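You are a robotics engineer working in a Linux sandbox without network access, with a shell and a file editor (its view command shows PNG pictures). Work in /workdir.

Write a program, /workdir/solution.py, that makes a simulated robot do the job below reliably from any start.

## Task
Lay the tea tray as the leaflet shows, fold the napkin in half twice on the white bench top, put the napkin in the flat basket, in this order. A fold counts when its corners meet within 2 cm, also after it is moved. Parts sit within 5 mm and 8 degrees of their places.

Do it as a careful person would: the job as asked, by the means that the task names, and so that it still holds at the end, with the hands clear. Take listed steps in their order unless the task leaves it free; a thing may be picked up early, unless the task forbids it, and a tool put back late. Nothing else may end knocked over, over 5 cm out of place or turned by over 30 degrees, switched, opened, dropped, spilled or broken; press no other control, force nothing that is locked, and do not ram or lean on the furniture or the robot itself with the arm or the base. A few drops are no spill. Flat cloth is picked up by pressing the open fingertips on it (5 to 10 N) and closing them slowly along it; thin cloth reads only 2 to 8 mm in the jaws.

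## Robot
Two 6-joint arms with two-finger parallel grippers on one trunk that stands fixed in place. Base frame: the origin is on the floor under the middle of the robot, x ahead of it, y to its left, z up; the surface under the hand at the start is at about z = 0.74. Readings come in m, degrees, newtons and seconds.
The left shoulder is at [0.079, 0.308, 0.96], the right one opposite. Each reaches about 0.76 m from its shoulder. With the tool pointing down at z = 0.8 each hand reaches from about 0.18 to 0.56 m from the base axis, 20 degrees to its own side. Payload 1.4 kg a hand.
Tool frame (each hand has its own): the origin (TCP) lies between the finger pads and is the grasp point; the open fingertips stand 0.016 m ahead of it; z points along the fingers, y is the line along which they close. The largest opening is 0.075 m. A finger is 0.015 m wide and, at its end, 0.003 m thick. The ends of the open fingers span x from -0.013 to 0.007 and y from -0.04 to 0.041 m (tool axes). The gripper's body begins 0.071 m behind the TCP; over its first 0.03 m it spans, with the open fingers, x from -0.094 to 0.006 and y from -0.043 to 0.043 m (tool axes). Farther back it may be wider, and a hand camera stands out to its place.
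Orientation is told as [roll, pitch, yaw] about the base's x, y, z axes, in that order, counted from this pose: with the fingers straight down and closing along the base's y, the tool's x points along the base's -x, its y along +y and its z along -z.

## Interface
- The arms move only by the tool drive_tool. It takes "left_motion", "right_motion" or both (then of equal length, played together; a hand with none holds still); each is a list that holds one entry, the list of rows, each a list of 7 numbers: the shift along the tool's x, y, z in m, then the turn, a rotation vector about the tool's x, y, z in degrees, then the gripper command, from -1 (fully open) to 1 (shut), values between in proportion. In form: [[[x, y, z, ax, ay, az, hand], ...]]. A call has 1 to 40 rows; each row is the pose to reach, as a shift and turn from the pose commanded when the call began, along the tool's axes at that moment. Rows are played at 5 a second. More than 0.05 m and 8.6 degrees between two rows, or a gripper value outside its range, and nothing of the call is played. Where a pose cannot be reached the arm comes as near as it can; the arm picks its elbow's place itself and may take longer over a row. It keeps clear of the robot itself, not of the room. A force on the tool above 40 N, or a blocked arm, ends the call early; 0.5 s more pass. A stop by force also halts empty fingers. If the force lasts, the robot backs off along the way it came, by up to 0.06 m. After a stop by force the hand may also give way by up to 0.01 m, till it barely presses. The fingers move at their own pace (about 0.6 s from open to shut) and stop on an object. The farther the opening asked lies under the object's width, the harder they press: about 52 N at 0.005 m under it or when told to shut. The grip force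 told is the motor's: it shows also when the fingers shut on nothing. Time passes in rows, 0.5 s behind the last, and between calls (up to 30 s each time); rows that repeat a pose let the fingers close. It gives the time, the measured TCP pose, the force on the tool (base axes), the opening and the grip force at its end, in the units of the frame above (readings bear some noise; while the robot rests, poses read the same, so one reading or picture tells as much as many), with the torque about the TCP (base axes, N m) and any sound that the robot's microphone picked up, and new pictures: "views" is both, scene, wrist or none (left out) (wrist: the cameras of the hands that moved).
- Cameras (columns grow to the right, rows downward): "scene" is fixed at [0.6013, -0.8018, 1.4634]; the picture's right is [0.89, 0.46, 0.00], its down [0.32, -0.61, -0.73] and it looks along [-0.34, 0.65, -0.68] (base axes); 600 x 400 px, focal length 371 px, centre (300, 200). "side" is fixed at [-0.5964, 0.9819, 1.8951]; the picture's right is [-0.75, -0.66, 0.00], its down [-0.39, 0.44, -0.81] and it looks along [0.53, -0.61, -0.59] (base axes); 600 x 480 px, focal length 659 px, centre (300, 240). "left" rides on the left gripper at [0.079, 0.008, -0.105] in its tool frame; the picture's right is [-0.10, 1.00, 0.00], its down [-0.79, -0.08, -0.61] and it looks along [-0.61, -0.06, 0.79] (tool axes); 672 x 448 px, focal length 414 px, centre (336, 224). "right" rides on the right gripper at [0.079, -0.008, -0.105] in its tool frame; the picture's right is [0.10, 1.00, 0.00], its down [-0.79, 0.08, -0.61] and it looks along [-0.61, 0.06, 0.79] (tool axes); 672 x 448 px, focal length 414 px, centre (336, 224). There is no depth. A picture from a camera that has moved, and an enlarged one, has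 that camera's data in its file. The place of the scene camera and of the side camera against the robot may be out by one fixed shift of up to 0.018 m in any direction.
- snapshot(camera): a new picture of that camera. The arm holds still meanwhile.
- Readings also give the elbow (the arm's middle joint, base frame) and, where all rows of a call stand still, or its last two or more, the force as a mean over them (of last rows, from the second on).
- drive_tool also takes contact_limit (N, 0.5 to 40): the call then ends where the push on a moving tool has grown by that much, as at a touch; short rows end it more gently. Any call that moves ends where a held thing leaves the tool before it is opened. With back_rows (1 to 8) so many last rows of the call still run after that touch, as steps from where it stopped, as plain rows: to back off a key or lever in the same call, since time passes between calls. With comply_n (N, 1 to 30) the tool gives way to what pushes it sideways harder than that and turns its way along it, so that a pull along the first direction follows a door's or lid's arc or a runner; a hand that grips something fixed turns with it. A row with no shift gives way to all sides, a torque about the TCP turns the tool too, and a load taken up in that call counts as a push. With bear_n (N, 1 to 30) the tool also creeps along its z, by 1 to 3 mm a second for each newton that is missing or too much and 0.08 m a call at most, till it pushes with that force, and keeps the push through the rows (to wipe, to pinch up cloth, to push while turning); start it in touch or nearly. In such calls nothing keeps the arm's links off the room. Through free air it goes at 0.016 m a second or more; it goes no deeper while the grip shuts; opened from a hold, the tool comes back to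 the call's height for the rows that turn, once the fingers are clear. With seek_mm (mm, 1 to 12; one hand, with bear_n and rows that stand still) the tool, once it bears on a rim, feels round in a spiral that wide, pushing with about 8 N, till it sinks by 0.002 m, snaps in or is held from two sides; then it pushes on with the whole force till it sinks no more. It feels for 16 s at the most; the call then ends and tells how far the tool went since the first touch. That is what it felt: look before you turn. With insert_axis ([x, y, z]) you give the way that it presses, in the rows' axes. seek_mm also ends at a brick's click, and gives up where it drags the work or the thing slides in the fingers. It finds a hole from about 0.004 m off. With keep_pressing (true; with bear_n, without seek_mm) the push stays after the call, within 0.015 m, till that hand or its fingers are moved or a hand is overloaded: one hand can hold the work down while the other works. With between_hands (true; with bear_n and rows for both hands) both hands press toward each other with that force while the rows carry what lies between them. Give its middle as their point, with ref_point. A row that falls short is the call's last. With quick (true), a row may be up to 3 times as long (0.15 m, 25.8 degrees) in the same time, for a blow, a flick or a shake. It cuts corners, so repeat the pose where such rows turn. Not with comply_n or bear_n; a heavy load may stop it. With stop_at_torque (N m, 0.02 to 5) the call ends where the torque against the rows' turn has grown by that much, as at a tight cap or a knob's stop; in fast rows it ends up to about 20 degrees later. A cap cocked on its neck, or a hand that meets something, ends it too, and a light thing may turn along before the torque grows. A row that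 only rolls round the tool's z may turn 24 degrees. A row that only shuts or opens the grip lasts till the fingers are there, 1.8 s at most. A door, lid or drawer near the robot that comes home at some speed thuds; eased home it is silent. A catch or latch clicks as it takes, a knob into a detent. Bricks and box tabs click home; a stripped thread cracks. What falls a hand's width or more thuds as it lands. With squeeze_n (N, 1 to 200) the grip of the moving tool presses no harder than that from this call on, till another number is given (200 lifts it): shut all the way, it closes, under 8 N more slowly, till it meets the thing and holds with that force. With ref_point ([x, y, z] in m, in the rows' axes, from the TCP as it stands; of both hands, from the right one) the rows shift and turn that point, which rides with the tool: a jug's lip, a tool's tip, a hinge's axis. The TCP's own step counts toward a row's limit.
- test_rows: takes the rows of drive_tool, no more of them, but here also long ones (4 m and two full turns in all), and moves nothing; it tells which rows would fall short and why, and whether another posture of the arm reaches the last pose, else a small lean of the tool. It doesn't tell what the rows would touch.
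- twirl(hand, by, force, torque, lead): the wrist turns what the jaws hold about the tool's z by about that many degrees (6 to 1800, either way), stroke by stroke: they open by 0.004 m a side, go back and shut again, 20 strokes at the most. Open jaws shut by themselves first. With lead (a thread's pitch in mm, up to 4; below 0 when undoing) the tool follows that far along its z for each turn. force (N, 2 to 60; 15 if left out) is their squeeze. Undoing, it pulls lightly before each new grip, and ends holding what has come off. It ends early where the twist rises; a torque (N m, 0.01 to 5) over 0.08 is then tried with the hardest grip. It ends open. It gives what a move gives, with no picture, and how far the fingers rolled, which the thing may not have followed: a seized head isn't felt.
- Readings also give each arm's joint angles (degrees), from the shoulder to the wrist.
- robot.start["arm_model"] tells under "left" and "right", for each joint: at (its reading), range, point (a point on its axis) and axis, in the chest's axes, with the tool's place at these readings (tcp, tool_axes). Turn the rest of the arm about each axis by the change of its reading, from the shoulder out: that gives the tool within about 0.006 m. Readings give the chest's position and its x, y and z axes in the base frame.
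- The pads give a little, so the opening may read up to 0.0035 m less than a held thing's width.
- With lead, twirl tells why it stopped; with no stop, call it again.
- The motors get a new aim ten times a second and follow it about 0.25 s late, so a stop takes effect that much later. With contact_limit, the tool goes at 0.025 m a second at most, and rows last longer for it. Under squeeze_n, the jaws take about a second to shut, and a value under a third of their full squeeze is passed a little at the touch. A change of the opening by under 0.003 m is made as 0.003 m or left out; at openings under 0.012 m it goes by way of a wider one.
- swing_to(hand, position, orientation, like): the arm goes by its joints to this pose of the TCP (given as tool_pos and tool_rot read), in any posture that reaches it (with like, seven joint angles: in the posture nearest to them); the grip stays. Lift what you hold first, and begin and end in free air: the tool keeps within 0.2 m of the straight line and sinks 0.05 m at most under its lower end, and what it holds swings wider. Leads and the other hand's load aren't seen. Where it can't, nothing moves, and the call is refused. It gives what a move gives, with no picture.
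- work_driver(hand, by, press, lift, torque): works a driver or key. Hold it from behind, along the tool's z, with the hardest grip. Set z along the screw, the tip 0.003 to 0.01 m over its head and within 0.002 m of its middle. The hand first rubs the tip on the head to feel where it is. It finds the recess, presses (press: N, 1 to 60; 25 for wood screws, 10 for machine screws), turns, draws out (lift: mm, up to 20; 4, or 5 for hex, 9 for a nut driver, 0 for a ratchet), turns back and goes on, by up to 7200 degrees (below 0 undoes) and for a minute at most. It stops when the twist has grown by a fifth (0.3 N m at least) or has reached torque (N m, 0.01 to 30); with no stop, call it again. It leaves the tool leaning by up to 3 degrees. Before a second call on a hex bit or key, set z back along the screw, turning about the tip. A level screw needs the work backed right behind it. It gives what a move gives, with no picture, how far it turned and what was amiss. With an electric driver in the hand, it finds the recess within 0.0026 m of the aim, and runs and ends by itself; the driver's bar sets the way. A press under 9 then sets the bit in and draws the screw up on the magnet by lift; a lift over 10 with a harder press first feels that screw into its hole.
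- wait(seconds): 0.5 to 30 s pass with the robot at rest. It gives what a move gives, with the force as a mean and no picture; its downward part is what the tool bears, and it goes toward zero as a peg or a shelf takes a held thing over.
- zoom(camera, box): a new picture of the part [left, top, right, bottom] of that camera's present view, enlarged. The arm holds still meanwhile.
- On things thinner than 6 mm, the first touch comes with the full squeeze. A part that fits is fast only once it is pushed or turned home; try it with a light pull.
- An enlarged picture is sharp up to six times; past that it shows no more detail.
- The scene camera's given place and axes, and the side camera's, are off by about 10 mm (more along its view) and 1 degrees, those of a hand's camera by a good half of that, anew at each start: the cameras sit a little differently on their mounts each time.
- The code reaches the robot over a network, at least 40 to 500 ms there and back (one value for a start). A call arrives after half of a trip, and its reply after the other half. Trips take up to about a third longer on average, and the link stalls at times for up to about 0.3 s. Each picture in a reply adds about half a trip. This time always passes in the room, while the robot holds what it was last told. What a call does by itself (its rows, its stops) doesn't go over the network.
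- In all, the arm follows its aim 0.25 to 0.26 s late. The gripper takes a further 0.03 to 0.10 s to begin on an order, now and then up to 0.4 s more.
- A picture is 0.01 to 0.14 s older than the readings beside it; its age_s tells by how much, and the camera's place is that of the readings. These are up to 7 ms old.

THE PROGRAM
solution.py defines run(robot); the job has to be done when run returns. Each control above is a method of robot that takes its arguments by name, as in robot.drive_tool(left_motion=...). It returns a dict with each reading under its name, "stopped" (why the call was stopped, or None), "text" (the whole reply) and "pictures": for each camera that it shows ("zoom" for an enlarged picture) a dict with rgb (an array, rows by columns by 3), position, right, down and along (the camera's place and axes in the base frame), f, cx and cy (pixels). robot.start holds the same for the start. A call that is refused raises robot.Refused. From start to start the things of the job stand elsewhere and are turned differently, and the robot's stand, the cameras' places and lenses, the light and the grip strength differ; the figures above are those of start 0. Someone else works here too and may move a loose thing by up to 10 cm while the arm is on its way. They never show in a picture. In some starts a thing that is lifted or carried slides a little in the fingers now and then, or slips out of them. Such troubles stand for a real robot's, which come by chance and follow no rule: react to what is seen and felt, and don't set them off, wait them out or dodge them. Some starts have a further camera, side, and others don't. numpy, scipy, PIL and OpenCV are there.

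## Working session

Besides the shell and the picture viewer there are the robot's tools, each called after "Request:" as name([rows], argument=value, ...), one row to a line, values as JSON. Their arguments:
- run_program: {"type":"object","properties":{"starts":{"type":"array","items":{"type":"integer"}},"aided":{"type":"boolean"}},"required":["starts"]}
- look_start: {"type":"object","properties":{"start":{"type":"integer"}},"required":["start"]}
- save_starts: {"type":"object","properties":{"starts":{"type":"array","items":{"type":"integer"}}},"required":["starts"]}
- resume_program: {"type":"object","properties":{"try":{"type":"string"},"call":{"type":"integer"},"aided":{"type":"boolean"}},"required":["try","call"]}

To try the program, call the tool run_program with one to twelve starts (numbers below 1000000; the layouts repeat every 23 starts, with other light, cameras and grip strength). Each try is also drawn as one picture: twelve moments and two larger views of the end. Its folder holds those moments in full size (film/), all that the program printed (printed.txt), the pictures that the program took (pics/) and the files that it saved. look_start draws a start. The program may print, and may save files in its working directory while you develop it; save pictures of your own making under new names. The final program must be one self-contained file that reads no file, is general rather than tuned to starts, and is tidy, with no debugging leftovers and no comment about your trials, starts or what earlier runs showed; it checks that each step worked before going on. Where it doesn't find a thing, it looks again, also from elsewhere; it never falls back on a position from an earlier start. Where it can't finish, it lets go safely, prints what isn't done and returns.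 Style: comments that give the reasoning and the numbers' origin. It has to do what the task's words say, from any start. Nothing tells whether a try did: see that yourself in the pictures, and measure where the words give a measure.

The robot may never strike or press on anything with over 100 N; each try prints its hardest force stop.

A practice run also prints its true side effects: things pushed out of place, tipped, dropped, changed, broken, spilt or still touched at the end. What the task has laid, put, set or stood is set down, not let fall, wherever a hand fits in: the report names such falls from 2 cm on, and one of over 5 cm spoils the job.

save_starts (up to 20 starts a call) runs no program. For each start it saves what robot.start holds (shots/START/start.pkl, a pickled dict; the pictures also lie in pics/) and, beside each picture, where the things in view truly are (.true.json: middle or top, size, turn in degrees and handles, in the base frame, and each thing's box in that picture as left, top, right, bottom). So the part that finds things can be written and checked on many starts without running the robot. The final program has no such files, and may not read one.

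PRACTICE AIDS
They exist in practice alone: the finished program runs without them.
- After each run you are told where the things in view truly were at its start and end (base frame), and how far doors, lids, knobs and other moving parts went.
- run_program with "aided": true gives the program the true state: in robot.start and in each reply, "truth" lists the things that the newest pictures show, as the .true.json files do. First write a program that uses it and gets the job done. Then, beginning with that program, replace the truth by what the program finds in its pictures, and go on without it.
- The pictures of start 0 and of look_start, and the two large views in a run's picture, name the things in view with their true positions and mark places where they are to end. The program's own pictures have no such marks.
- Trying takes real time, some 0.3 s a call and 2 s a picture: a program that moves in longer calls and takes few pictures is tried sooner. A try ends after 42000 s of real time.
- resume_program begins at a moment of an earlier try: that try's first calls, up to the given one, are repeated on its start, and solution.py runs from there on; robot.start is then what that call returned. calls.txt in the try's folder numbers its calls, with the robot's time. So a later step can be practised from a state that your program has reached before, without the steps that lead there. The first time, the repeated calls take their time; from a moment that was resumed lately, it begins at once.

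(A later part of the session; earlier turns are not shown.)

```bash
cd /workdir && cat src/30_view.py src/35_calibrate.py
```

```text
# ---------------------------------------------------------------- pictures

class View:
    """A hand camera's picture; its pose follows the arm's calibration."""

    def __init__(self, picture, arm):
        self.rgb = np.asarray(picture['rgb'])[..., :3]
        self.f, self.centre = picture['f'], np.array([picture['cx'], picture['cy']])
        self.size = np.array(self.rgb.shape[1::-1])
        self.place = np.array(picture['position'], float)
        self.axes = squared_up(np.array([picture['right'], picture['down'], picture['along']]).T)
        self.arm, self.tints = arm, {}
        tool = self.axes @ turn(MOUNTS[arm.side][1]).T
        self.q, self.gap = arm.joints_read_at(self.place - tool @ MOUNTS[arm.side][0], tool), arm.gap
        self.recalibrate()

    def recalibrate(self):
        place, axes = self.arm.pose(self.q)
        self.place, self.axes = place + axes @ self.arm.mount, axes @ self.arm.mount_axes

    def moved(self, place, axes):
        """The same picture, taken for one from another camera pose."""
        other = copy(self)
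        other.place, other.axes, other.colour = place, axes, self.colour
        return other

    def changed(self, change):
        return self.moved(self.place + change[:3], turn(change[3:]) @ self.axes)

    def pixels(self, points):
        local = (np.asarray(points) - self.place) @ self.axes
        return self.centre + self.f * local[..., :2] / np.maximum(local[..., 2:], 1e-3)

    def edge(self, points, ways, outward):
        """Pixels of points on edges that run along `ways`, and the edges' outward normals in the picture."""
        pixels = self.pixels(points)
        normals = unit(self.pixels(points + 1e-4 * ways) - pixels + 1e-12)[:, ::-1] * [1, -1]
        return pixels, normals * np.sign(((self.pixels(points + 1e-4 * outward) - pixels) * normals).sum(axis=1))[:, None]

    def rays(self, pixels):
        local = (np.asarray(pixels, float) - self.centre) / self.f
        return np.concatenate([local, np.ones_like(local[..., :1])], axis=-1) @ self.axes.T

    def on_level(self, pixels, z):
        rays = self.rays(pixels)
        return self.place + rays * (z - self.place[2]) / np.minimum(rays[..., 2:], -1e-3)

    def inside(self, pixels, margin=2):
        return ((pixels > margin) & (pixels < self.size - margin)).all(axis=-1)

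    @cached_property
    def clear(self):
        """1 where the picture shows the room, 0 where the camera's own gripper is in the way."""
        mask = np.ones(self.rgb.shape[:2], np.uint8)
        outlines = finger_pixels(self, self.arm.mount, self.arm.mount_axes, FINGER_SHADOW)
        for outline in outlines:
            cv2.fillPoly(mask, [np.round(outline).astype(np.int32)], 0)
        mask[int(outlines[:, 0, 1].min()) - 45:] = 0
        return cv2.erode(mask, np.ones((5, 5), np.uint8)).astype(np.float32)

    def shows(self, pixels, margin=2):
        return self.inside(pixels, margin) & (sample(self.clear, pixels) > 0.99)

    @cached_property
    def colour(self):
        """The picture with its cast and exposure taken out: the white bench is about (1, 1, 1)."""
        rgb = self.rgb.astype(np.float32) + 2
        pixels = grid_over([2, 2], self.size, 4)
        spots = self.on_level(pixels, BENCH)
        on_bench = (spots[..., 0] > 0.2) & (spots[..., 0] < 0.85) & (abs(spots[..., 1]) < 0.75) & self.shows(pixels)
        some = sample(rgb, pixels)[on_bench]
        grey = some[(some.min(axis=1) > 0.8 * some.max(axis=1)) & (some[:, 1] > 0.45 * self.arm.white[1])]
        if len(grey) > 500:
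            self.arm.white = np.median(grey[grey[:, 1] >= np.percentile(grey[:, 1], 50)], axis=0)
        return rgb / self.arm.white

    def from_above(self, image, grid, z):
        """An image of this view, redrawn on a grid of places (..., 2) at height z; 0 where unseen."""
        pixels = self.pixels(np.concatenate([grid, np.full(grid.shape[:-1] + (1,), z)], axis=-1))
        return sample(image * self.clear, pixels) * self.inside(pixels)


def grid_over(low, high, step):
    return np.stack(np.meshgrid(np.arange(low[0], high[0], step), np.arange(low[1], high[1], step),
                                indexing='ij'), axis=-1)


def ramp(values, zero, one):
    return np.clip((values - zero) / (one - zero), 0, 1).astype(np.float32)


def sample(image, pixels):
    """Image values at sub-pixel places; the last axis is the colour, if there is one."""
    where = np.asarray(pixels, np.float32).reshape(-1, pixels.shape[-2], 2) - 0.5
    values = cv2.remap(image, where, None, cv2.INTER_LINEAR, borderMode=cv2.BORDER_REPLICATE)
    return values.reshape(pixels.shape[:-1] + image.shape[2:])


def peak_of(curves):
    """Sub-sample place and height of each row's highest point."""
    rows = np.arange(len(curves))
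    best = curves[:, 1:-1].argmax(axis=1) + 1
    a, b, c = curves[rows, best - 1], curves[rows, best], curves[rows, best + 1]
    return best + np.clip(0.5 * (a - c) / np.minimum(a - 2 * b + c, -1e-9), -0.5, 0.5), b


def across(pixels, normals, reach):
    """Half-pixel steps along the normals, and the places that they lead to."""
    steps = np.arange(-reach, reach + 0.25, 0.5)
    return steps, pixels[:, None] + normals[:, None] * steps[:, None]


# ---------------------------------------------------------------- calibration

# The edge of a finger as its own camera sees it (tool frame, y from the finger's inner face):
# up the far side, across the tip, down the near side.
FINGER_EDGE = np.array([[-0.0478, 0.0020, -0.0332], [-0.0179, 0.0001, 0.0012], [-0.0054, 0.0002, 0.0155],
                        [0.0049, 0.0001, 0.0154], [0.0057, 0.0027, 0.0161], [0.0069, 0.0069, -0.0132],
                        [0.0083, 0.0212, -0.0509]])
FINGER_SHADOW = np.vstack([FINGER_EDGE, [[0.009, 0.026, -0.066], [-0.02, 0.026, -0.075], [-0.06, 0.002, -0.06]]])
FINGERTIP = 0.016

# The tray's rings in its own frame (x, y, radius of the 6 mm wide band's middle), from the
# leaflet's view from above: teapot, tin, three cups.
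RINGS = np.array([[-0.045, 0.035, 0.0376], [0.075, 0.050, 0.0271],
                  [-0.075, -0.058, 0.0246], [0.0, -0.058, 0.0246], [0.075, -0.058, 0.0246]])
RING_LEVEL = BENCH + 0.012
TRAY_FLOOR, TRAY_RIM = BENCH + 0.008, BENCH + 0.016
TRAY_HALF = np.array([0.12, 0.10])
BASKET_HALF, BASKET_FLOOR, BASKET_RIM = 0.0955, BENCH + 0.004, BENCH + 0.028
SEARCH_STEP = 0.004

Sighting = namedtuple('Sighting', 'view landmark seen weights')


def finger_pixels(view, mount, mount_axes, shape=FINGER_EDGE):
    both = np.array([shape * [1, side, 1] + [0, side * view.gap / 2, 0] for side in (1, -1)])
    local = (both - mount) @ mount_axes
    return view.centre + view.f * local[..., :2] / local[..., 2:]


def find_mount(arm, views):
    """Set the camera's true place on the gripper from the dark fingers' outline in its pictures.

    The views must have the same opening. Each pixel's brightest value among them is used,
    so that the fingers stand out wherever some picture has a light ground behind them.
    """
    bright = np.max([view.rgb.astype(np.float32).mean(axis=2) for view in views], axis=0)
    counts = [8, 4, 3, 2, 6, 12]
    piece = np.repeat(np.arange(6), counts)
    share = np.concatenate([0.05 + 0.9 * (np.arange(n) + 0.5) / n for n in counts])[:, None]
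    mount, mount_axes = np.array(MOUNTS[arm.side][0]), turn(MOUNTS[arm.side][1])

    def outline(change):
        corners = finger_pixels(views[0], mount + change[:3], turn(change[3:]) @ mount_axes)
        way = corners[:, piece + 1] - corners[:, piece]
        normals = unit(way)[..., ::-1] * [[[1, -1]], [[-1, 1]]]
        return (corners[:, piece] + way * share).reshape(-1, 2), normals.reshape(-1, 2)

    def contrast(change):
        pixels, normals = outline(change)
        outer, inner = sample(bright, np.array([pixels + 6 * normals, pixels - 6 * normals])) + 8
        return np.clip(np.log(outer / inner), -0.3, 0.7).mean()

    sideways = np.arange(-0.016, 0.017, 0.002)
    change = max((np.r_[mount_axes @ [x, y, z], 0, 0, 0] for x in sideways for y in sideways
                  for z in np.arange(-0.016, 0.017, 0.004)), key=contrast)
    for reach in (9, 6, 4, 3):
        pixels, normals = outline(change)
        steps, places = across(pixels, normals, reach)
        values = sample(bright, places)
        at, rise = peak_of((values[:, 3:] - values[:, :-3]) / values.max(axis=1, keepdims=True))
        edges = pixels + normals * (steps[0] + 0.5 * at + 0.75)[:, None]
        good = (rise > 0.12) & (values[:, :3].mean(axis=1) < 0.7 * values[:, -3:].mean(axis=1)) & (pixels[:, 1] < 360)

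        def misfit(x):
            p, n = outline(x)
            return np.r_[((edges - p) * n).sum(axis=1)[good] / 0.4, x[:3] / 0.005, x[3:] / 0.007]
        fit = least_squares(misfit, change, loss='soft_l1', x_scale=0.001)
        change = fit.x
    if (abs(fit.fun[:-6]) < 2).sum() < 40:
        raise Trouble(f'the {arm.side} fingers are not clear in their camera')
    arm.mount, arm.mount_axes = mount + change[:3], turn(change[3:]) @ mount_axes


class Landmark:
    """A rigid thing lying on the bench, by which a camera can tell where it is."""
    level = BENCH

    def __init__(self, x, y, yaw):
        self.place, self.yaw = np.array([x, y, self.level]), yaw
        self.axes = about_z(yaw)

    def local(self, points):
        return (points - self.place) @ self.axes

    def sight(self, view, leeway=np.repeat([0.03, 0.08], 3)):
        """The camera's pose in this thing's frame, and the weights of its six errors."""
        seen = view.moved(self.local(view.place), self.axes.T @ view.axes)
        change = self.rough_change(seen, leeway)
        for reach in self.reaches:
            seen = seen.changed(change)
            misses = self.measure(seen, reach)
            fit = least_squares(lambda x: np.r_[misses(seen.changed(x)), x / leeway], np.zeros(6),
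                                loss='soft_l1', x_scale=0.01)
            change = fit.x
        if np.median(abs(fit.fun[:-6])) > 0.8:
            raise Trouble('the landmark does not fit')
        # The joints' play (0.6 mm, 0.15 degrees) comes on top of what the picture leaves open.
        spread = np.linalg.inv(fit.jac.T @ fit.jac) + np.diag(np.repeat([0.0006, 0.0026], 3) ** 2)
        return Sighting(view, self, seen.changed(change), np.linalg.inv(np.linalg.cholesky(spread)))

    @classmethod
    def best_match(cls, grid, yaws, scales, score_for):
        """The highest of score_for(places of a kernel in the thing's frame) over the grid, and the thing there."""
        around = grid_over([-0.16, -0.16], [0.161, 0.161], SEARCH_STEP)
        best = (-1.0, None)
        for yaw in rad(yaws):
            for scale in scales:
                score = sum(cv2.filter2D(image, -1, (part / part.sum()).astype(np.float32), borderType=0)
                            for image, part in score_for(around @ about_z(yaw)[:2, :2] / scale))
                at = np.unravel_index(score.argmax(), score.shape)
                if score[at] > best[0]:
                    best = (float(score[at]), cls(*grid[at], yaw))
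        return best


def goldness(view):
    red, green, blue = np.moveaxis(view.colour, -1, 0)
    return np.maximum(0, np.minimum(green - blue, 2.2 * (green - 0.55 * red)))


def off_rings(points):
    """Signed distance of tray-frame points from the nearest ring's middle line."""
    misses = np.linalg.norm(points[..., None, :2] - RINGS[:, :2], axis=-1) - RINGS[:, 2]
    return np.take_along_axis(misses, abs(misses).argmin(axis=-1)[..., None], -1)[..., 0]


class Tray(Landmark):
    level, reaches = RING_LEVEL, (0.009, 0.007, 0.007)

    def ring(self, index):
        """The spot on the tray's floor in the middle of a ring."""
        return at_height(self.place + self.axes @ [*RINGS[index, :2], 0], TRAY_FLOOR)

    @classmethod
    def search(cls, view, yaws=range(0, 360, 5)):
        """Best match of gold rings on a dark ground in this view: (score up to 1, tray)."""
        grid = grid_over([0.0, -0.4], [0.8, 0.9], SEARCH_STEP)
        gold = ramp(goldness(view), 0.08, 0.2)
        dark = ramp(view.colour.max(axis=2), 0.75, 0.5) * (1 - gold)
        gold, dark = (view.from_above(image, grid, RING_LEVEL) for image in (gold, dark))
        gold_nearby = cv2.GaussianBlur(cv2.dilate(gold, np.ones((2, 2))), (0, 0), 0.8)

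        def score_for(local):
            miss = abs(off_rings(local))
            return ((0.65 * gold_nearby, miss < 0.003),
                    (0.35 * dark - 0.8 * gold, (miss > 0.010) & (abs(local) < TRAY_HALF - 0.006).all(axis=-1)))
        return cls.best_match(grid, yaws, (0.93, 1.0, 1.07), score_for)

    @staticmethod
    def rough_change(seen, leeway):
        gold = np.argwhere((goldness(seen) > 0.14) & (seen.clear > 0))[:, ::-1] + 0.5
        gold = gold[abs(off_rings(seen.on_level(gold, 0))) < 0.016]
        if len(gold) < 150:
            raise Trouble('no rings in view')
        gold = gold[::len(gold) // 600 + 1]
        return least_squares(lambda x: np.r_[off_rings(seen.changed(x).on_level(gold, 0)) / 0.003, x / leeway],
                             np.zeros(6), loss='cauchy', x_scale=0.01).x

    @staticmethod
    def measure(seen, reach):
        """Find the rings' middle lines; gives the function that tells a camera pose's misfit to them."""
        angles = np.arange(48) * np.pi / 24
        rings = np.repeat(RINGS, 48, axis=0)
        outward = np.tile(np.c_[np.cos(angles), np.sin(angles), 0 * angles], (5, 1))
        middles = rings * [1, 1, 0] + outward * rings[:, 2:]
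        steps = np.arange(-reach, reach + 1e-6, 0.0003)
        pixels = seen.pixels(middles[:, None] + outward[:, None] * steps[:, None])
        gold = sample(goldness(seen), pixels)
        top = gold.max(axis=1, keepdims=True) + 1e-6
        band = ramp(gold / top, 0.35, 0.65)
        width, middle = band.sum(axis=1) * 0.0003, (band * steps).sum(axis=1) / (band.sum(axis=1) + 1e-6)
        ends = sample(seen.colour.max(axis=2), pixels[:, [0, -1]]).max(axis=1)
        good = (seen.shows(pixels).all(axis=1) & (top[:, 0] > 0.1) & (band[:, [0, -1]].max(axis=1) == 0)
                & (width > 0.004) & (width < 0.009) & (ends < 0.8))
        if good.sum() < 12:
            raise Trouble('too little of the rings in view')
        found, rings = seen.pixels(middles + outward * middle[:, None])[good], rings[good]
        return lambda view: (np.linalg.norm((view.on_level(found, 0) - rings)[:, :2], axis=1) - rings[:, 2]) / 0.0005


class Basket(Landmark):
    reaches = (22, 10, 5, 3)

    @classmethod
    def search(cls, view, yaws=range(-45, 45, 5)):
        """Best match of a tan square in this view: (score up to 1, basket)."""
        grid = grid_over([0.0, -0.9], [0.8, 0.5], SEARCH_STEP)
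        tan = view.from_above(ramp(goldness(view) / view.colour.max(axis=2), 0.12, 0.22), grid, BENCH + 0.016)

        def score_for(local):
            out = abs(local).max(axis=-1) - BASKET_HALF
            return (tan, out < 0), (-0.7 * tan, (out > 0.008) & (out < 0.024))
        return cls.best_match(grid, yaws, (1.05,), score_for)

    @staticmethod
    def rough_change(seen, leeway):
        return np.zeros(6)

    @staticmethod
    def measure(seen, reach):
        """Find the outline of the overhanging rim; seen from outside, that is its lower edge, 4 mm down."""
        outward = np.repeat([flat(angle) for angle in np.arange(4) * np.pi / 2], 30, axis=0)
        way = np.cross(UP, outward)
        points = outward * BASKET_HALF + way * np.tile(np.linspace(-0.08, 0.08, 30), 4)[:, None]
        points[:, 2] = BASKET_RIM - BENCH - 0.004 * (outward @ seen.place > BASKET_HALF)
        pixels, normals = seen.edge(points, way, outward)
        steps, places = across(pixels, normals, reach + 2)
        tan = sample(goldness(seen), places)
        beyond = np.maximum.accumulate(tan[:, ::-1], axis=1)[:, ::-1]
        at, drop = peak_of(np.where(beyond[:, 4:] < 0.6 * tan[:, :-4].max(axis=1, keepdims=True),
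                                    tan[:, :-4] - tan[:, 4:], 0))
        good = (drop > 0.05) & seen.shows(places).all(axis=1)
        if (good.reshape(4, -1).sum(axis=1) >= 8).sum() < 3:
            raise Trouble('too little of the basket in view')
        found = pixels + normals * (steps[0] + 0.5 * at + 1)[:, None]
        return lambda view: ((view.pixels(points) - found) * normals).sum(axis=1)[good] / 0.7


def fit_arm(arm, sightings, loose):
    """Set an arm's offsets, and the places of the `loose` landmarks, from sightings; gives each one's misfit.

    Only the wrist may be far off. The first arm also fixes the common frame, by leaving
    its hand, in the middle of its workspace, where the readings put it.
    """
    usual = np.array([0.0, 0.3, 1.6, 1.2, np.pi / 2, 0.0])
    usual_place = arm.chain(usual)[0]
    before = [np.r_[thing.place[:2], thing.yaw] for thing in loose]

    def misfit(x):
        arm.offset, arm.shift = x[:6], x[6:9]
        for thing, was, change in zip(loose, before, x[9:].reshape(-1, 3)):
            thing.__init__(*(was + change))
        errors = []
        for view, thing, seen, weights in sightings:
            view.recalibrate()
            errors.append(weights @ np.r_[thing.local(view.place) - seen.place,
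                                          turn_of(thing.axes.T @ view.axes @ seen.axes.T)])
        return np.r_[np.concatenate(errors), x[:6] / rad([0.3, 0.3, 0.3, 6, 6, 6]),
                     (arm.pose(usual)[0] - usual_place) / 0.01, x[9:] / 0.3]
    fit = least_squares(misfit, np.r_[arm.offset, arm.shift, np.zeros(3 * len(loose))],
                        x_scale=0.01, loss='soft_l1', f_scale=2)
    return np.sqrt((misfit(fit.x)[:6 * len(sightings)].reshape(-1, 6) ** 2).mean(axis=1))
```

```bash
cd /workdir && cat src/40_shapes.py src/45_parts.py src/47_leaflet.py
```

```text
# ---------------------------------------------------------------- the parts' shapes

class Lathe:
    """A solid of revolution: (radius, height) corners from the bottom up, about an axis in the part's frame."""

    def __init__(self, corners, origin=(0, 0, 0), axis=UP):
        corners = np.array(corners, float)
        self.corners = np.vstack([[0, corners[0, 1]], corners, [0, corners[-1, 1]]])
        self.normals = unit(np.diff(self.corners, axis=0))[:, ::-1] * [1, -1]
        self.origin, axis = np.array(origin, float), unit(np.array(axis, float))
        sideways = unit(np.cross([0.6, 0.8, 0.0], axis))
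        self.axes = np.array([sideways, np.cross(axis, sideways), axis]).T

    def at(self, radius, height, angles):
        ring = np.stack(np.broadcast_arrays(radius * np.cos(angles), radius * np.sin(angles), height), axis=-1)
        return ring @ self.axes.T

    def contour(self, eye, spacing):
        """Points where the surface turns away from the eye, with the edge's direction and the outward normal."""
        eye = self.axes.T @ (eye - self.origin)
        distance, toward = np.hypot(eye[0], eye[1]) + 1e-9, heading(eye)
        found = []
        for i, (out, up) in enumerate(self.normals):
            (r0, z0), (r1, z1) = self.corners[i:i + 2]
            cosine = (out * r0 - up * (eye[2] - z0)) / (out * distance + 1e-12)
            if abs(cosine) < 1:
                count = max(1, int(round(np.hypot(r1 - r0, z1 - z0) / spacing)))
                t = np.tile((np.arange(count) + 0.5) / count, 2)
                angles = toward + np.repeat([1, -1], count) * np.arccos(cosine)
                found.append((self.at(r0 + t * (r1 - r0), z0 + t * (z1 - z0), angles),
                              self.at(r1 - r0, z1 - z0, angles), self.at(out, up, angles)))
            if i:
                angles = np.linspace(0, 2 * np.pi, max(8, int(2 * np.pi * r0 / spacing)), endpoint=False)
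                pair = self.normals[i - 1:i + 1]
                facing = pair[:, :1] * (distance * np.cos(angles - toward) - r0) + pair[:, 1:] * (eye[2] - z0)
                angles = angles[facing[0] * facing[1] < 0]
                found.append((self.at(r0, z0, angles), self.at(1, 0, angles + np.pi / 2),
                              self.at(*pair.sum(axis=0), angles)))
        points, ways, normals = map(np.vstack, zip(*found))
        return points + self.origin, unit(ways), normals

    def skin(self, spacing=0.005):
        """Points spread evenly over the surface."""
        along = np.r_[0, np.cumsum(np.linalg.norm(np.diff(self.corners, axis=0), axis=1))]
        marks = np.union1d(np.arange(0, along[-1], spacing), along)
        return self.origin + np.vstack([
            self.at(radius, height, np.linspace(0, 2 * np.pi, int(2 * np.pi * radius / spacing) + 1, endpoint=False))
            for radius, height in zip(*(np.interp(marks, along, column) for column in self.corners.T))])

    def hoops(self, count=40):
        angles = np.linspace(0, 2 * np.pi, count, endpoint=False)
        return self.origin + self.at(self.corners[1:-1, :1], self.corners[1:-1, 1:], angles)


class Shape:
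    """A part: its solids, and circles that show as edges inside its outline (radius, height, near half only)."""

    def __init__(self, solids, circles=()):
        self.solids, self.circles = solids, circles
        self.radius, self.height = solids[0].corners.max(axis=0)
        self.skin = np.vstack([solid.skin() for solid in solids])

    def paint(self, mask, pixels_of, value=1):
        for solid in self.solids:
            hoops = np.round(16 * (pixels_of(solid.hoops()) - 0.5)).clip(-1e6, 1e6).astype(np.int32)
            for lower, upper in zip(hoops, hoops[1:]):
                cv2.fillConvexPoly(mask, cv2.convexHull(np.vstack([lower, upper])), value, shift=4)

    def edges(self, view, place, axes, spacing=0.003):
        """Visible edge points in the part's frame, their pixels, outward picture normals, and which are outline."""
        def pixels_of(points):
            return view.pixels(place + points @ axes.T)
        eye = axes.T @ (view.place - place)
        found = [solid.contour(eye, spacing) for solid in self.solids]
        outer = sum(len(points) for points, _, _ in found)
        for radius, height, near_half in self.circles:
            angles = np.linspace(-1, 1, int(2 * np.pi * radius / spacing), endpoint=False) * np.pi
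            angles = heading(eye) + (angles[abs(angles) < 1.15] if near_half else angles)
            out = np.c_[np.cos(angles), np.sin(angles), 0 * angles]
            found.append((out * radius + height * UP, np.cross(UP, out), out))
        points, ways, outward = map(np.vstack, zip(*found))
        pixels, normals = view.edge(place + points @ axes.T, ways @ axes.T, outward @ axes.T)
        # An outline point counts only where no other bit of the part covers it.
        low = pixels.min(axis=0) - 4
        zoom = 300 / (pixels.max(axis=0) + 4 - low).max()
        mask = np.zeros((300, 300), np.uint8)
        self.paint(mask, lambda p: (pixels_of(p) - low) * zoom)
        beyond = ((pixels - low) * zoom + 2.5 * normals).astype(int).clip(0, 299)
        outline = np.arange(len(points)) < outer
        keep = ~outline | (mask[beyond[:, 1], beyond[:, 0]] == 0)
        return points[keep], pixels[keep], normals[keep], outline[keep]


def rod(start, end, start_radius, end_radius):
    way = np.subtract(end, start)
    return Lathe([(start_radius, 0), (end_radius, np.linalg.norm(way))], start, way)


def millimetres(values):
    return np.array(values, float) / 1000


# How a part is held: the height on its axis that comes between the pads, how far ahead
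# of the TCP that lies, the part's width there, and the squeeze in newtons.
Grip = namedtuple('Grip', 'height ahead width squeeze')
# Tint: the windows of red over green and of green over blue, as shares of the brightest
# channel, in which the part's colours lie once the bench is made white.
Kind = namedtuple('Kind', 'name shape tints grip')
CLAY = [((0.26, 0.75), (0.04, 0.19))]

# Profiles (radius, height) in mm, measured on the parts' outlines in enlarged pictures.
TEAPOT = Kind('teapot', Shape(
    [Lathe(millimetres([(30.8, 0), (32.9, 6.5), (42.6, 19), (44.8, 25.2), (44.3, 42.6), (39, 50.7), (28.9, 59.3),
                        (29.3, 66)])),
     rod((0.041, 0, 0.0366), (0.085, 0, 0.053), 0.0065, 0.0113),       # handle
     rod((0, 0.042, 0.0276), (0, 0.059, 0.040), 0.0088, 0.0067),       # spout
     rod((0, 0.059, 0.040), (0, 0.0706, 0.0622), 0.0067, 0.0048)],
    [(0.0265, 0.0657, False)]), CLAY, Grip(0.063, 0.0125, 0.058, 35))
STRAINER = Kind('strainer', Shape(
    [Lathe(millimetres([(24, 0), (24.5, 35), (29, 35), (29, 37)]))], [(0.021, 0.0367, False)]),
    [((-0.09, 0.012), (-0.15, -0.024))], Grip(0.036, 0.008, 0.058, 15))
# All that shows of the strainer once it hangs in the teapot.
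FLANGE = STRAINER._replace(shape=Shape([Lathe(millimetres([(29, 35), (29, 37)]))], [(0.021, 0.0367, False)]))
LID = Kind('lid', Shape(
    [Lathe(millimetres([(19, 0), (19, 6.5), (29, 6.8), (29, 8.7), (18, 13), (5.5, 15), (7.5, 24), (4.8, 27)]))]),
    CLAY, Grip(0.024, 0.009, 0.015, 20))
TIN = Kind('tin', Shape(
    [Lathe(millimetres([(21.8, 0), (21.8, 53), (22.5, 53), (22.5, 67.2), (20.7, 69)]))], [(0.0226, 0.0532, True)]),
    [((0.28, 0.6), (0.16, 0.32)), ((-0.35, -0.05), (-0.6, -0.16))], Grip(0.056, 0.004, 0.045, 15))
LABEL_HEADING, LABEL_HALF = rad(-90), rad(53)  # on the tin's wall, from 18 to 41 mm up
CUP = Kind('cup', Shape(
    [Lathe(millimetres([(18.7, 0), (21, 7.9), (25.9, 18.6), (27.8, 52.9), (25.2, 56)]))], [(0.0249, 0.056, False)]),
    [((-0.3, -0.055), (0.02, 0.22))], Grip(0.047, 0.0, 0.055, 15))


def tint_of(view, kind):
    """Per pixel, 1 for this kind of part's colour and 0 for any other."""
    if kind.name not in view.tints:
        colour = cv2.GaussianBlur(view.colour, (0, 0), 0.8)
        shares = -np.diff(colour, axis=2) / colour.max(axis=2, keepdims=True)
        view.tints[kind.name] = np.max([
            np.prod([ramp(np.minimum(shares[..., i] - low, high - shares[..., i]), -0.012, 0.012)
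                     for i, (low, high) in enumerate(windows)], axis=0) for windows in kind.tints], axis=0)
    return view.tints[kind.name]


class Part:
    """A part at a pose: `place` is the middle of its foot."""

    def __init__(self, kind, place, axes=np.eye(3)):
        self.kind, self.place, self.axes = kind, np.array(place, float), axes
        self.score = 0.0

    @property
    def yaw(self):
        return heading(self.axes[:, 0])

    @property
    def middle(self):
        return self.at(self.kind.shape.height / 2 * UP)

    def at(self, points):
        return self.place + points @ self.axes.T

    def become(self, other):
        self.place, self.axes, self.score = other.place, other.axes, other.score

    def overlaps(self, other):
        return apart(self.middle, other.middle) < 0.85 * (self.kind.shape.radius + other.kind.shape.radius)

    def changed(self, change):
        """The part shifted, and turned about its middle."""
        axes = turn(change[3:]) @ self.axes
        return Part(self.kind, self.middle + change[:3] - axes[:, 2] * self.kind.shape.height / 2, axes)

    def mask(self, view):
        mask = np.zeros(view.rgb.shape[:2], np.uint8)
        if (self.middle - view.place) @ view.axes[:, 2] > 0.04:
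            self.kind.shape.paint(mask, lambda points: view.pixels(self.at(points)))
        return mask

    def trace(self, view, reach, free):
        """Seek the part's edges within `reach` metres of where they should be, wherever `free` is 1."""
        points, pixels, normals, outline = self.kind.shape.edges(view, self.place, self.axes)
        scale = view.f / np.linalg.norm(self.middle - view.place)
        steps, places = across(pixels, normals, max(reach * scale, 1.5) + 1.5)
        sideways = normals[:, None, ::-1] * [1, -1]
        colour = sum(sample(view.colour, places + k * sideways) for k in (-1, 0, 1)) / 3
        contrast = (np.linalg.norm(colour[:, 3:] - colour[:, :-3], axis=2)
                    / (0.3 + (colour[:, 3:] + colour[:, :-3]).mean(axis=2)))
        if self.kind.name == 'strainer':
            # Steel is as bright as the bench and dotted with holes, but a little bluer all over.
            blue = cv2.GaussianBlur(colour @ np.float32([-0.5, -0.5, 1]), (9, 1), 1.5)
            contrast = 0.1 * np.log1p(np.maximum(blue[:, :-3] - blue[:, 3:], 0) / 0.01)
        # A shadow's edge is as sharp as the part's, but the part's colour does not end there.
        inner, outer = (sample(tint_of(view, self.kind), places + k * normals[:, None])[:, 2:-1] for k in (-3, 2.5))
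        weight = np.where(outline[:, None], 0.15 + np.clip(inner - outer, 0, 1), 0.6)
        offsets = steps[:-3] + 0.75
        at, strength = peak_of(contrast * weight * np.exp(-0.5 * (offsets / offsets[-1]) ** 2))
        seen = (view.inside(places) & (sample(free, places) > 0.99)).all(axis=1)
        return points, pixels + normals * (offsets[0] + 0.5 * at)[:, None], normals, seen, strength > 0.025, scale

    def unhidden(self, view, others):
        """1 where the picture may show this part: not behind another, nor beside one of the same colour."""
        free = view.clear.copy()
        for other in others:
            nearer = np.linalg.norm(other.middle - view.place) < np.linalg.norm(self.middle - view.place)
            if nearer or self.kind is LID and other.kind is TEAPOT and apart(self.place, other.place) > 0.01:
                free[cv2.dilate(other.mask(view), np.ones((3, 3))) > 0] = 0
        return free

    def fitted(self, view, leeway, others=(), reach=0.010):
        """The pose near this one that fits the picture best; its score (0 to 1) tells how well.

        `leeway` gives how far off its three shifts and three turns may be; `others` may hide it.
        """
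        free = self.unhidden(view, others)
        change, part = np.zeros(6), self
        for share in (1, 0.6, 0.35, 0.2, 0.15):
            points, found, normals, seen, sharp, scale = part.trace(view, share * reach, free)
            if (seen & sharp).sum() < 15:
                return Part(self.kind, self.place, self.axes)
            blur = 0.5 + 0.2 * share * reach * scale

            def misses(x):
                return ((view.pixels(self.changed(x).at(points)) - found) * normals).sum(axis=1)[seen & sharp]
            change = least_squares(lambda x: np.r_[misses(x) / blur, 1.5 * x / leeway], change, x_scale=leeway,
                                   loss=partial(lenient, count=(seen & sharp).sum()), ftol=1e-3).x
            part = self.changed(change)
        inside = (part.mask(view) > 0) & (free > 0)
        fill = tint_of(view, self.kind)[inside].mean() if inside.any() else 0.0
        hits = (abs(misses(change)) < 0.7 + 0.0005 * scale).sum() / max(seen.sum(), 0.5 * len(seen))
        part.score = float(hits * min(1.0, fill / 0.55))
        return part


def lenient(squares, count):
    """Cauchy's loss for the first `count` misfits, so that stray edges do not count; plain squares for the rest."""
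    edge = np.arange(len(squares)) < count
    slope = np.where(edge, 1 / (1 + squares), 1.0)
    return np.array([np.where(edge, np.log1p(squares), squares), slope, -(edge * slope) ** 2])


def standing(kind, shift=0.01, height=0.002):
    """The leeway of an upright part on a known level."""
    return np.array([shift, shift, height, 1e-3, 1e-3, 0.2 if kind is TEAPOT else 1e-3])


def handle_heading(view, place):
    """The teapot's yaw at which its handle and spout cover the most clay colour."""
    tint, body = tint_of(view, TEAPOT), np.zeros(view.rgb.shape[:2], np.uint8)
    Shape(TEAPOT.shape.solids[:1]).paint(body, lambda points: view.pixels(place + points))
    worth = (tint - 0.4) * view.clear * (cv2.dilate(body, np.ones((5, 5))) == 0)
    return max(rad(np.arange(0, 360, 8)), key=lambda yaw: worth[Part(TEAPOT, place, about_z(yaw)).mask(view) > 0].sum())


def read_label(tin, view, others=()):
    """Turn the tin about its axis to where its label is seen; True if an edge of the label tells that exactly."""
    angles = rad(np.arange(360))
    outward = np.c_[np.cos(angles), np.sin(angles), 0 * angles]
    pixels = view.pixels(tin.at(0.0218 * outward[:, None] + np.linspace(0.022, 0.037, 6)[:, None] * UP))
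    seen = (view.inside(pixels) & (sample(tin.unhidden(view, others), pixels) > 0.99)).all(axis=1)
    seen &= outward @ tin.axes.T @ unit((view.place - tin.middle) * [1, 1, 0]) > 0.45
    colour = sample(view.colour, pixels)
    paper = np.median(ramp(colour[..., 0] / colour[..., 2], 0.6, 1.0), axis=1)
    label = abs(wrapped(angles - LABEL_HEADING - angles[:, None])) < LABEL_HALF
    misfit = abs(label - paper)[:, seen].sum(axis=1)
    fitting = angles[misfit < misfit.min() + 1.5]
    exact = len(fitting) < 12
    if exact or fitting[0] > 0:
        tin.axes = tin.axes @ about_z(np.angle(np.exp(1j * fitting).sum()))
    return exact


def search_parts(kind, view, low, high, level=BENCH, others=()):
    """Upright parts of a kind that stand on a level between two corners, best first.

    A part stands where its colour is seen through every one of its cross-sections.
    """
    grid, profile = grid_over(low, high, SEARCH_STEP), kind.shape.solids[0].corners[1:-1]
    heights = kind.shape.height * np.array([0.28, 0.33] if kind is LID else [0.2, 0.55, 0.95])
    cover = 0
    for height in heights:
        radius = np.interp(height, profile[:, 1], profile[:, 0])
        disc = np.linalg.norm(grid_over([-0.048] * 2, [0.049] * 2, SEARCH_STEP), axis=-1) < radius
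        cover = cover + cv2.filter2D(view.from_above(tint_of(view, kind), grid, level + height), -1,
                                     (disc / disc.sum() / len(heights)).astype(np.float32), borderType=0)
    found = []
    for _ in range(5):
        at = np.unravel_index(cover.argmax(), cover.shape)
        if cover[at] < 0.3:
            break
        cover[np.linalg.norm(grid - grid[at], axis=-1) < 1.5 * kind.shape.radius] = 0
        part = Part(kind, at_height(grid[at], level))
        if not any(part.overlaps(other) for other in others):
            part.axes = about_z(handle_heading(view, part.place) if kind is TEAPOT else 0)
            found.append(part.fitted(view, standing(kind), others))
    return sorted(found, key=lambda part: -part.score)


def agreed_parts(kind, views, low, high, others):
    """Parts of a kind that several views show at one place, best first; the score is the mean of the best two."""
    seen = [part for view in views for part in search_parts(kind, view, low, high, BENCH, others) if part.score > 0.3]
    found = []
    while seen:
        groups = [sorted((other for other in seen if apart(other.place, part.place) < 0.012),
                         key=lambda other: -other.score) for part in seen]
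        group = max(groups, key=lambda group: sum(part.score for part in group[:2]))
        best = Part(kind, at_height(np.median([part.place for part in group[:3]], axis=0), BENCH), group[0].axes)
        best.score = sum(part.score for part in group[:2]) / 2
        found.append(best)
        seen = [part for part in seen if not part.overlaps(best)]
    return found


class Leaflet:
    """The leaflet's board, known by the middle of its foot; it leans away from the robot by 36 degrees."""
    HALF, HEIGHT = 0.21, 0.265
    SLOPE, FACE = np.array([0.583, 0.0, 0.812]), np.array([-0.812, 0.0, 0.583])
    # The dark pictures of its lower row: middle (up the board, to the left) and half size.
    PICTURES = [(0.057, 0.147, 0.018, 0.032), (0.057, 0.05, 0.018, 0.035), (0.069, -0.054, 0.02, 0.035),
                (0.062, -0.155, 0.037, 0.045)]

    def __init__(self, place, yaw, half=HALF):
        self.place, self.axes, self.half = np.array(place), about_z(yaw), half

    @classmethod
    def search(cls, views):
        """The board on which the views together show those pictures best; failing that, a wall where it may stand."""
        board, strip = (grid_over([0.01, -half], [0.115, half], 0.005) for half in (cls.HALF, 0.6))
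        pattern = np.any([(abs(board - box[:2]) < box[2:]).all(axis=-1) for box in cls.PICTURES], axis=0)
        pattern = (pattern / pattern.sum() - ~pattern / (~pattern).sum()).astype(np.float32)
        darks = [np.dstack([ramp(view.colour.min(axis=2), 0.8, 0.4) - 0.4, view.clear]) for view in views]
        best = (0.3, cls([0.63, 0.0, BENCH], 0.0, 1.0))
        for x, yaw in product(np.arange(0.6, 0.76, 0.008), rad(np.arange(-9, 10, 3))):
            points = [x, 0, BENCH] + strip @ np.array([cls.SLOPE, [0, 1, 0]]) @ about_z(yaw).T
            total, count = 0, 0.2
            for view, dark in zip(views, darks):
                pixels = view.pixels(points)
                value, seen = np.moveaxis(sample(dark, pixels) * view.inside(pixels)[..., None], -1, 0)
                total, count = total + value * seen, count + seen
            scores = cv2.matchTemplate(total / count, pattern, cv2.TM_CCORR)[0]
            if scores.max() > best[0]:
                left = strip[0, scores.argmax(), 1] + cls.HALF
                best = (scores.max(), cls([x, 0, BENCH] + left * about_z(yaw)[:, 1], yaw))
        trace('leaflet', best[0], best[1].place)
        return best[1]

    def distance(self, points):
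        """Roughly how far points are from the board and the space behind it, less 5 mm for doubt."""
        local = (points - self.place) @ self.axes
        beyond = np.c_[local @ self.FACE, abs(local[:, 1]) - self.half, local[:, 2] - self.HEIGHT]
        return np.linalg.norm(np.maximum(beyond, 0), axis=1) + np.minimum(beyond.max(axis=1), 0) - 0.005
```

```bash
cd /workdir && cat src/50_room.py src/60_survey.py
```

```text
# ---------------------------------------------------------------- keeping clear

def finger_balls():
    """Balls (x, y, z, radius) that fill one finger, in the tool frame with y from its inner face."""
    balls = []
    for z in (0.014, 0.008, 0.001, -0.008, -0.019, -0.032, -0.047, -0.062):
        radius = np.interp(z, [-0.07, -0.051, -0.013, 0.016], [0.026, 0.021, 0.007, 0.003]) / 2
        far = np.interp(z, [-0.065, -0.033, 0.001, 0.016], [-0.09, -0.048, -0.018, -0.0054])
        count = int((0.006 - far) / max(2.5 * radius, 0.008)) + 1
        balls += [(x, radius, z, radius) for x in np.linspace(far + radius, 0.006 - radius, count)]
    return np.array(balls)


FINGER_BALLS = finger_balls()
# The gripper's body, the wrist behind it (0.044 off the TCP) and the camera's rod, with some room to spare.
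HAND_BALLS = np.array([(x, y, -0.09, 0.022) for x in (-0.076, -0.044, -0.012) for y in (-0.028, 0, 0.028)]
                      + [(-0.044, 0, z, 0.04) for z in (-0.125, -0.16, -0.2)]
                      + [(x, 0, -0.116, 0.012) for x in (0.005, 0.025, 0.045, 0.065)])
# The slab that carries the shoulders, as the robot's own reach test bounds it.
SLAB_FRONT, SLAB_TOP, SLAB_HALF = 0.15, 0.85, 0.52
# From the camera toward the middle of what the fingers leave free of its picture (tool axes).
SIGHT_LINE = np.array([-0.454, 0.0, 0.891])


def arm_balls(arm, q, gap):
    """Balls that fill the arm from its elbow on: (centres, radii), the fingers' first."""
    place, axes, joints = arm.true_chain(q)
    finger = FINGER_BALLS + [0, gap / 2, 0, 0]
    camera = np.r_[arm.mount - 0.009 * arm.mount_axes[:, 2], 0.017]
    hand = np.vstack([finger, finger * [1, -1, 1, 1], HAND_BALLS, camera])
    motor = joints[5] + 0.065 * unit(np.cross(np.cross(axes[:, 2], joints[4] - joints[5]), axes[:, 2])) + 0.03 * -axes[:, 2]
    links = np.vstack([motor, np.linspace(joints[3], joints[2], 6), np.linspace(joints[2], joints[1], 6)[1:4]])
    return np.vstack([place + hand[:, :3] @ axes.T, links]), np.r_[hand[:, 3], np.full(len(links), 0.045)]


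def rim_points(landmark, half, top):
    """Points along the top of a landmark's rectangular rim."""
    t = np.linspace(-1, 1, 60)
    square = np.vstack([np.c_[t, 0 * t + side][:, ::way] for side in (-1, 1) for way in (-1, 1)])
    return np.c_[landmark.place[:2] + square * half @ landmark.axes[:2, :2].T, np.full(len(square), top)]


class Room:
    """What is known to stand on the bench, and the ways round it."""

    def __init__(self, body):
        self.body, self.parts = body, []
        self.tray = self.basket = None
        self.leaflet = Leaflet([0.63, 0.0, BENCH], 0.0, 1.0)
        self.unknown = 0.08  # up to this height anything may stand, till the parts are found

    def others(self, part):
        return [other for other in self.parts if other is not part]

    def gauge(self, arm, near=(), load=None, alone=False):
        """A function that tells the least distance of the arm (posture, opening) from everything.

        The parts in `near` are being worked on and may come 8 mm closer. `load` gives the
        points, in the tool frame, of what is carried. `alone` leaves the other arm out.
        """
        things = [part.at(part.kind.shape.skin) for part in self.parts if part not in near and part is not arm.load]
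        things += [rim_points(thing, half, top) for thing, half, top
                   in ((self.tray, TRAY_HALF, TRAY_RIM), (self.basket, BASKET_HALF, BASKET_RIM)) if thing]
        trees = [(cKDTree(np.vstack(points)), allowance) for points, allowance
                 in ((things, 0.0), ([part.at(part.kind.shape.skin) for part in near], 0.008)) if points]
        other = self.body.other(arm)
        other_centres, other_radii = arm_balls(other, other.goal, other.jaws)
        fingers, ground = 2 * len(FINGER_BALLS), BENCH + self.unknown

        def clearance(q, gap):
            centres, radii = arm_balls(arm, q, gap)
            distances = [] if alone else [(cdist(centres, other_centres) - radii[:, None] - other_radii).min() - 0.01]
            centres, radii = centres[:-3], radii[:-3]
            distances += [(centres[fingers:, 2] - radii[fingers:]).min() - ground, centres[:, 2].min() - ground + 0.012]
            if load is not None:
                place, axes = arm.pose(q)
                centres, radii = np.vstack([centres, place + load @ axes.T]), np.r_[radii, np.zeros(len(load))]
            for gaps in (from_trunk(centres), self.leaflet.distance(centres),
                         *(tree.query(centres, distance_upper_bound=0.1)[0] + more for tree, more in trees)):
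                distances.append((gaps - radii).min())
            # The robot refuses to bring the camera near its trunk, and goes by its readings in that.
            place, axes = arm.chain(q)[:2]
            return min(*distances, from_trunk(place[None] + axes @ MOUNTS[arm.side][0])[0] - 0.018)
        return clearance

    def route(self, arm, goal, gap, upright=None, load=None, floor=0.0, near=()):
        """Postures from where the arm is to `goal` that keep clear, as low as can be, or None.

        `upright` is a direction in the tool frame that has to stay vertical on the way,
        and `floor` the least height for the TCP.
        """
        clearance = self.gauge(arm, near, load)
        ends = [(arm.pose(q)[0], clearance(q, gap) - 0.002) for q in (arm.goal, goal)]

        def clear(q):
            # 15 mm all round, or what the two ends leave while the hand is near them.
            place = arm.pose(q)[0]
            return clearance(q, gap) > min(0.015, *(space + 0.1 * apart(place, end) for end, space in ends))
        lowest = max(floor, min(place[2] for place, _ in ends))
        options = product((0, 0.012, 0.025, 0.04, 0.06, 0.085, 0.12, 0.16), (0, -0.06, 0.06, -0.13, 0.13, -0.2, 0.2),
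                          (1.0, self.leaflet.place[0] - 0.07))
        for rise, detour, within in sorted(options, key=lambda option: option[0] + 0.12 * abs(option[1])):
            up, down = (lifted(arm, q, lowest + rise, within) for q in (arm.goal, goal))
            level = up and down and sweep(arm, up[-1], down[-1], detour, upright)
            if level and all(map(clear, level + up + down)):
                return up + level + down[::-1]
        return None

    def follow(self, arm, track, step=0.04, gap=None, **options):
        """Move through postures in free air."""
        if not self.body.play({arm: paced(arm, track, step)}, None if gap is None else {arm: gap}, **options):
            self.body.renew_aim(arm)
            raise Trouble(f'the {arm.side} arm was stopped on its way')

    def go(self, arm, goal, gap=FULL_GAP, near=()):
        """Take the empty hand to a posture; False if there is no clear way."""
        track = self.route(arm, goal, max(gap, arm.jaws), near=near)
        if track:
            self.follow(arm, track, gap=gap)
        return bool(track)

    def park(self, arm):
        """Take the hand up and out to its own side."""
        goal = arm.solve(np.array([0.22, 0.55 * arm.sign, 1.02]), hand_axes(0.9 * arm.sign, 0.3))
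        if abs(goal - arm.goal).max() > 0.2 and not self.go(arm, goal):
            raise Trouble(f'no way to take the {arm.side} arm aside')

    def peer(self, arm, spot, yaw, tilt, distance):
        """A picture of a spot, from as near to this direction (degrees) and distance as can be, or None."""
        clearance = self.gauge(arm)
        options = product((0, 15, -15, 35, -35), (0, 8, -8, 16, 26, 36), (1, 0.88, 1.12, 0.76, 1.3))
        for swing, lean, share in sorted(options, key=lambda o: abs(o[0]) / 2 + abs(o[1]) + 60 * abs(o[2] - 1)):
            axes = hand_axes(rad(yaw + swing), rad(tilt + lean))
            goal = arm.solve(spot - axes @ (share * distance * SIGHT_LINE + arm.mount), axes)
            if goal is not None and clearance(goal, FULL_GAP) > 0.02 and self.go(arm, goal):
                return self.body.look(arm)
        return None


def from_trunk(points):
    """Distance of points from the slab and the two shoulder posts on it."""
    x, y, z = points.T
    beyond = np.maximum(np.c_[x - SLAB_FRONT, abs(y) - SLAB_HALF, z - SLAB_TOP], 0)
    return np.minimum(np.linalg.norm(beyond, axis=1), np.maximum(np.hypot(x - 0.06, abs(y) - 0.3) - 0.05, z - 1.0))


def lifted(arm, q, z, within=1.0):
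    """Postures that raise the TCP to a height and then draw it back to x = `within`, or None.

    Where reach runs out, the hand draws back toward the shoulder as it rises.
    """
    place, axes = arm.pose(q)
    back = -flat(arm.bearing(place)[0])
    rises = (straight(arm, q, at_height(place, z) + by * back, axes) for by in (0, 0.01, 0.025, 0.05, 0.09))
    track = [q] if place[2] > z - 0.002 else next(filter(None, rises), None)
    if track and place[0] > within:
        place = arm.pose(track[-1])[0]
        inward = straight(arm, track[-1], place + back * max(0.0, (within - place[0]) / back[0]), axes)
        return inward and track + inward[1:]
    return track


def sweep(arm, start, end, detour, upright):
    """Postures that follow the joints' way but keep the height, bowed outward by `detour`, or None."""
    (p, r), (end_place, end_axes) = arm.pose(start), arm.pose(end)
    count = int(max((np.linalg.norm(end_place - p) + 2 * abs(detour)) / 0.02, abs(end - start).max() / 0.1)) + 2
    track = []
    for t in np.arange(1, count) / count:
        q = start + t * (end - start)
        if detour or upright is not None or arm.pose(q)[0][2] < min(p[2], end_place[2]):
            place, axes = arm.pose(q)
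            place = at_height(place, p[2] + t * (end_place[2] - p[2]))
            if upright is not None:
                axes = turn(np.cross(axes @ upright, UP)) @ axes
            kept = arm.solve(place + detour * np.sin(np.pi * t) * flat(arm.bearing(place)[0]), axes, q)
            if kept is None and (detour or upright is not None):
                return None
            q = q if kept is None else kept
        track.append(q)
    return track


# ---------------------------------------------------------------- the survey

WORK_AREA = (0.19, -0.80), (0.86, 0.74)
# Looks over the left half of the bench, mirrored for the right: spot (x, y), yaw, tilt, distance.
# The first four cover it; the others see it from elsewhere.
OVERVIEW = [(0.32, 0.33, 0, 0, 0.38), (0.52, 0.50, 10, 12, 0.40), (0.54, 0.16, -10, 12, 0.40), (0.66, 0.34, 0, 22, 0.42),
            (0.36, 0.14, -40, 5, 0.38), (0.36, 0.54, 40, 5, 0.38), (0.58, 0.26, -45, 18, 0.40),
            (0.58, 0.46, 45, 18, 0.40), (0.62, 0.02, -20, 25, 0.40), (0.66, 0.62, 25, 25, 0.42)]
# Looks at a landmark (yaw, tilt, distance) that turn the wrist's three joints enough to tell their errors apart.
ROUND_LOOKS = [(0, 0, 0.34), (70, 0, 0.33), (-70, 0, 0.33), (40, 12, 0.35), (-40, 12, 0.35), (100, 10, 0.33),
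               (-100, 10, 0.33)]
SIDE_LOOKS = [(45, 15, 0.42), (80, 20, 0.45), (110, 20, 0.45)]


def overview(room, arm, looks):
    views = (room.peer(arm, np.array([x, arm.sign * y, BENCH]), arm.sign * yaw, tilt, distance)
             for x, y, yaw, tilt, distance in looks)
    return [view for view in views if view]


def sightings_of(landmark, views):
    """What these views tell of a landmark that is known only roughly, if they show enough of it."""
    found = []
    for view in views:
        score, seen = landmark.search(view, np.degrees(landmark.yaw) + np.arange(-15, 16, 5))
        try:
            if score > 0.45:
                found.append(seen.sight(view)._replace(landmark=landmark))
        except Trouble:
            pass
    return found


def calibrate(room, arm, kind):
    """Find the landmark on an arm's side of the bench and calibrate the arm by it; gives it and the views taken."""
    room.park(room.body.other(arm))
    views = []
    for looks in (OVERVIEW[:4], OVERVIEW[4:]):
        views += overview(room, arm, looks)
        score, landmark = max((kind.search(view) for view in views), key=lambda match: match[0])
        if score > 0.62:
            break
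    if score < 0.5:
        raise Trouble(f'the {kind.__name__.lower()} is not to be seen')
    close = [view for view in (room.peer(arm, landmark.place, *look) for look in ROUND_LOOKS) if view]
    # The tray ties the second arm into the first one's frame.
    across_bench = [view for view in (room.peer(arm, room.tray.place, *look) for look in SIDE_LOOKS if room.tray) if view]
    views += close + across_bench
    find_mount(arm, views)
    for view in views:
        view.recalibrate()
    sightings = sightings_of(landmark, close) + sightings_of(room.tray, across_bench)
    while len(sightings) >= 3:
        misfits = fit_arm(arm, sightings, [landmark])
        if misfits.max() < 3:
            for view in views:
                view.recalibrate()
            return landmark, views
        del sightings[misfits.argmax()]
    raise Trouble(f'the {arm.side} arm could not be calibrated')


def find_parts(room, views):
    """Find the seven parts, looking again from elsewhere if one is not seen twice over."""
    for looks in (OVERVIEW[4:], OVERVIEW[:4], ()):
        # The teapot comes first, as bits of it look like its lid.
        parts = []
        for kind, count in ((TEAPOT, 1), (TIN, 1), (CUP, 3), (LID, 1), (STRAINER, 1)):
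            parts += agreed_parts(kind, views, *WORK_AREA, parts)[:count]
        if len(parts) == 7 and min(part.score for part in parts) > 0.55:
            break
        for arm in room.body.arms:
            room.park(room.body.other(arm))
            views = views + overview(room, arm, looks)
    if len(parts) < 7:
        raise Trouble('not all parts of the tea set are to be seen')
    room.parts, room.unknown = parts, 0.0
    tin = parts[1]
    for view in views:
        if view.inside(view.pixels(tin.middle)):
            seen = tin.fitted(view, standing(TIN), room.others(tin))
            if seen.score > 0.7:
                exact = read_label(seen, view, room.others(tin))
                tin.axes = seen.axes
                if exact:
                    break


def survey(room):
    """Calibrate both arms and find everything on the bench."""
    room.tray, left_views = calibrate(room, room.body.left, Tray)
    room.basket, right_views = calibrate(room, room.body.right, Basket)
    room.leaflet = Leaflet.search(left_views + right_views)
    find_parts(room, left_views + right_views)
```

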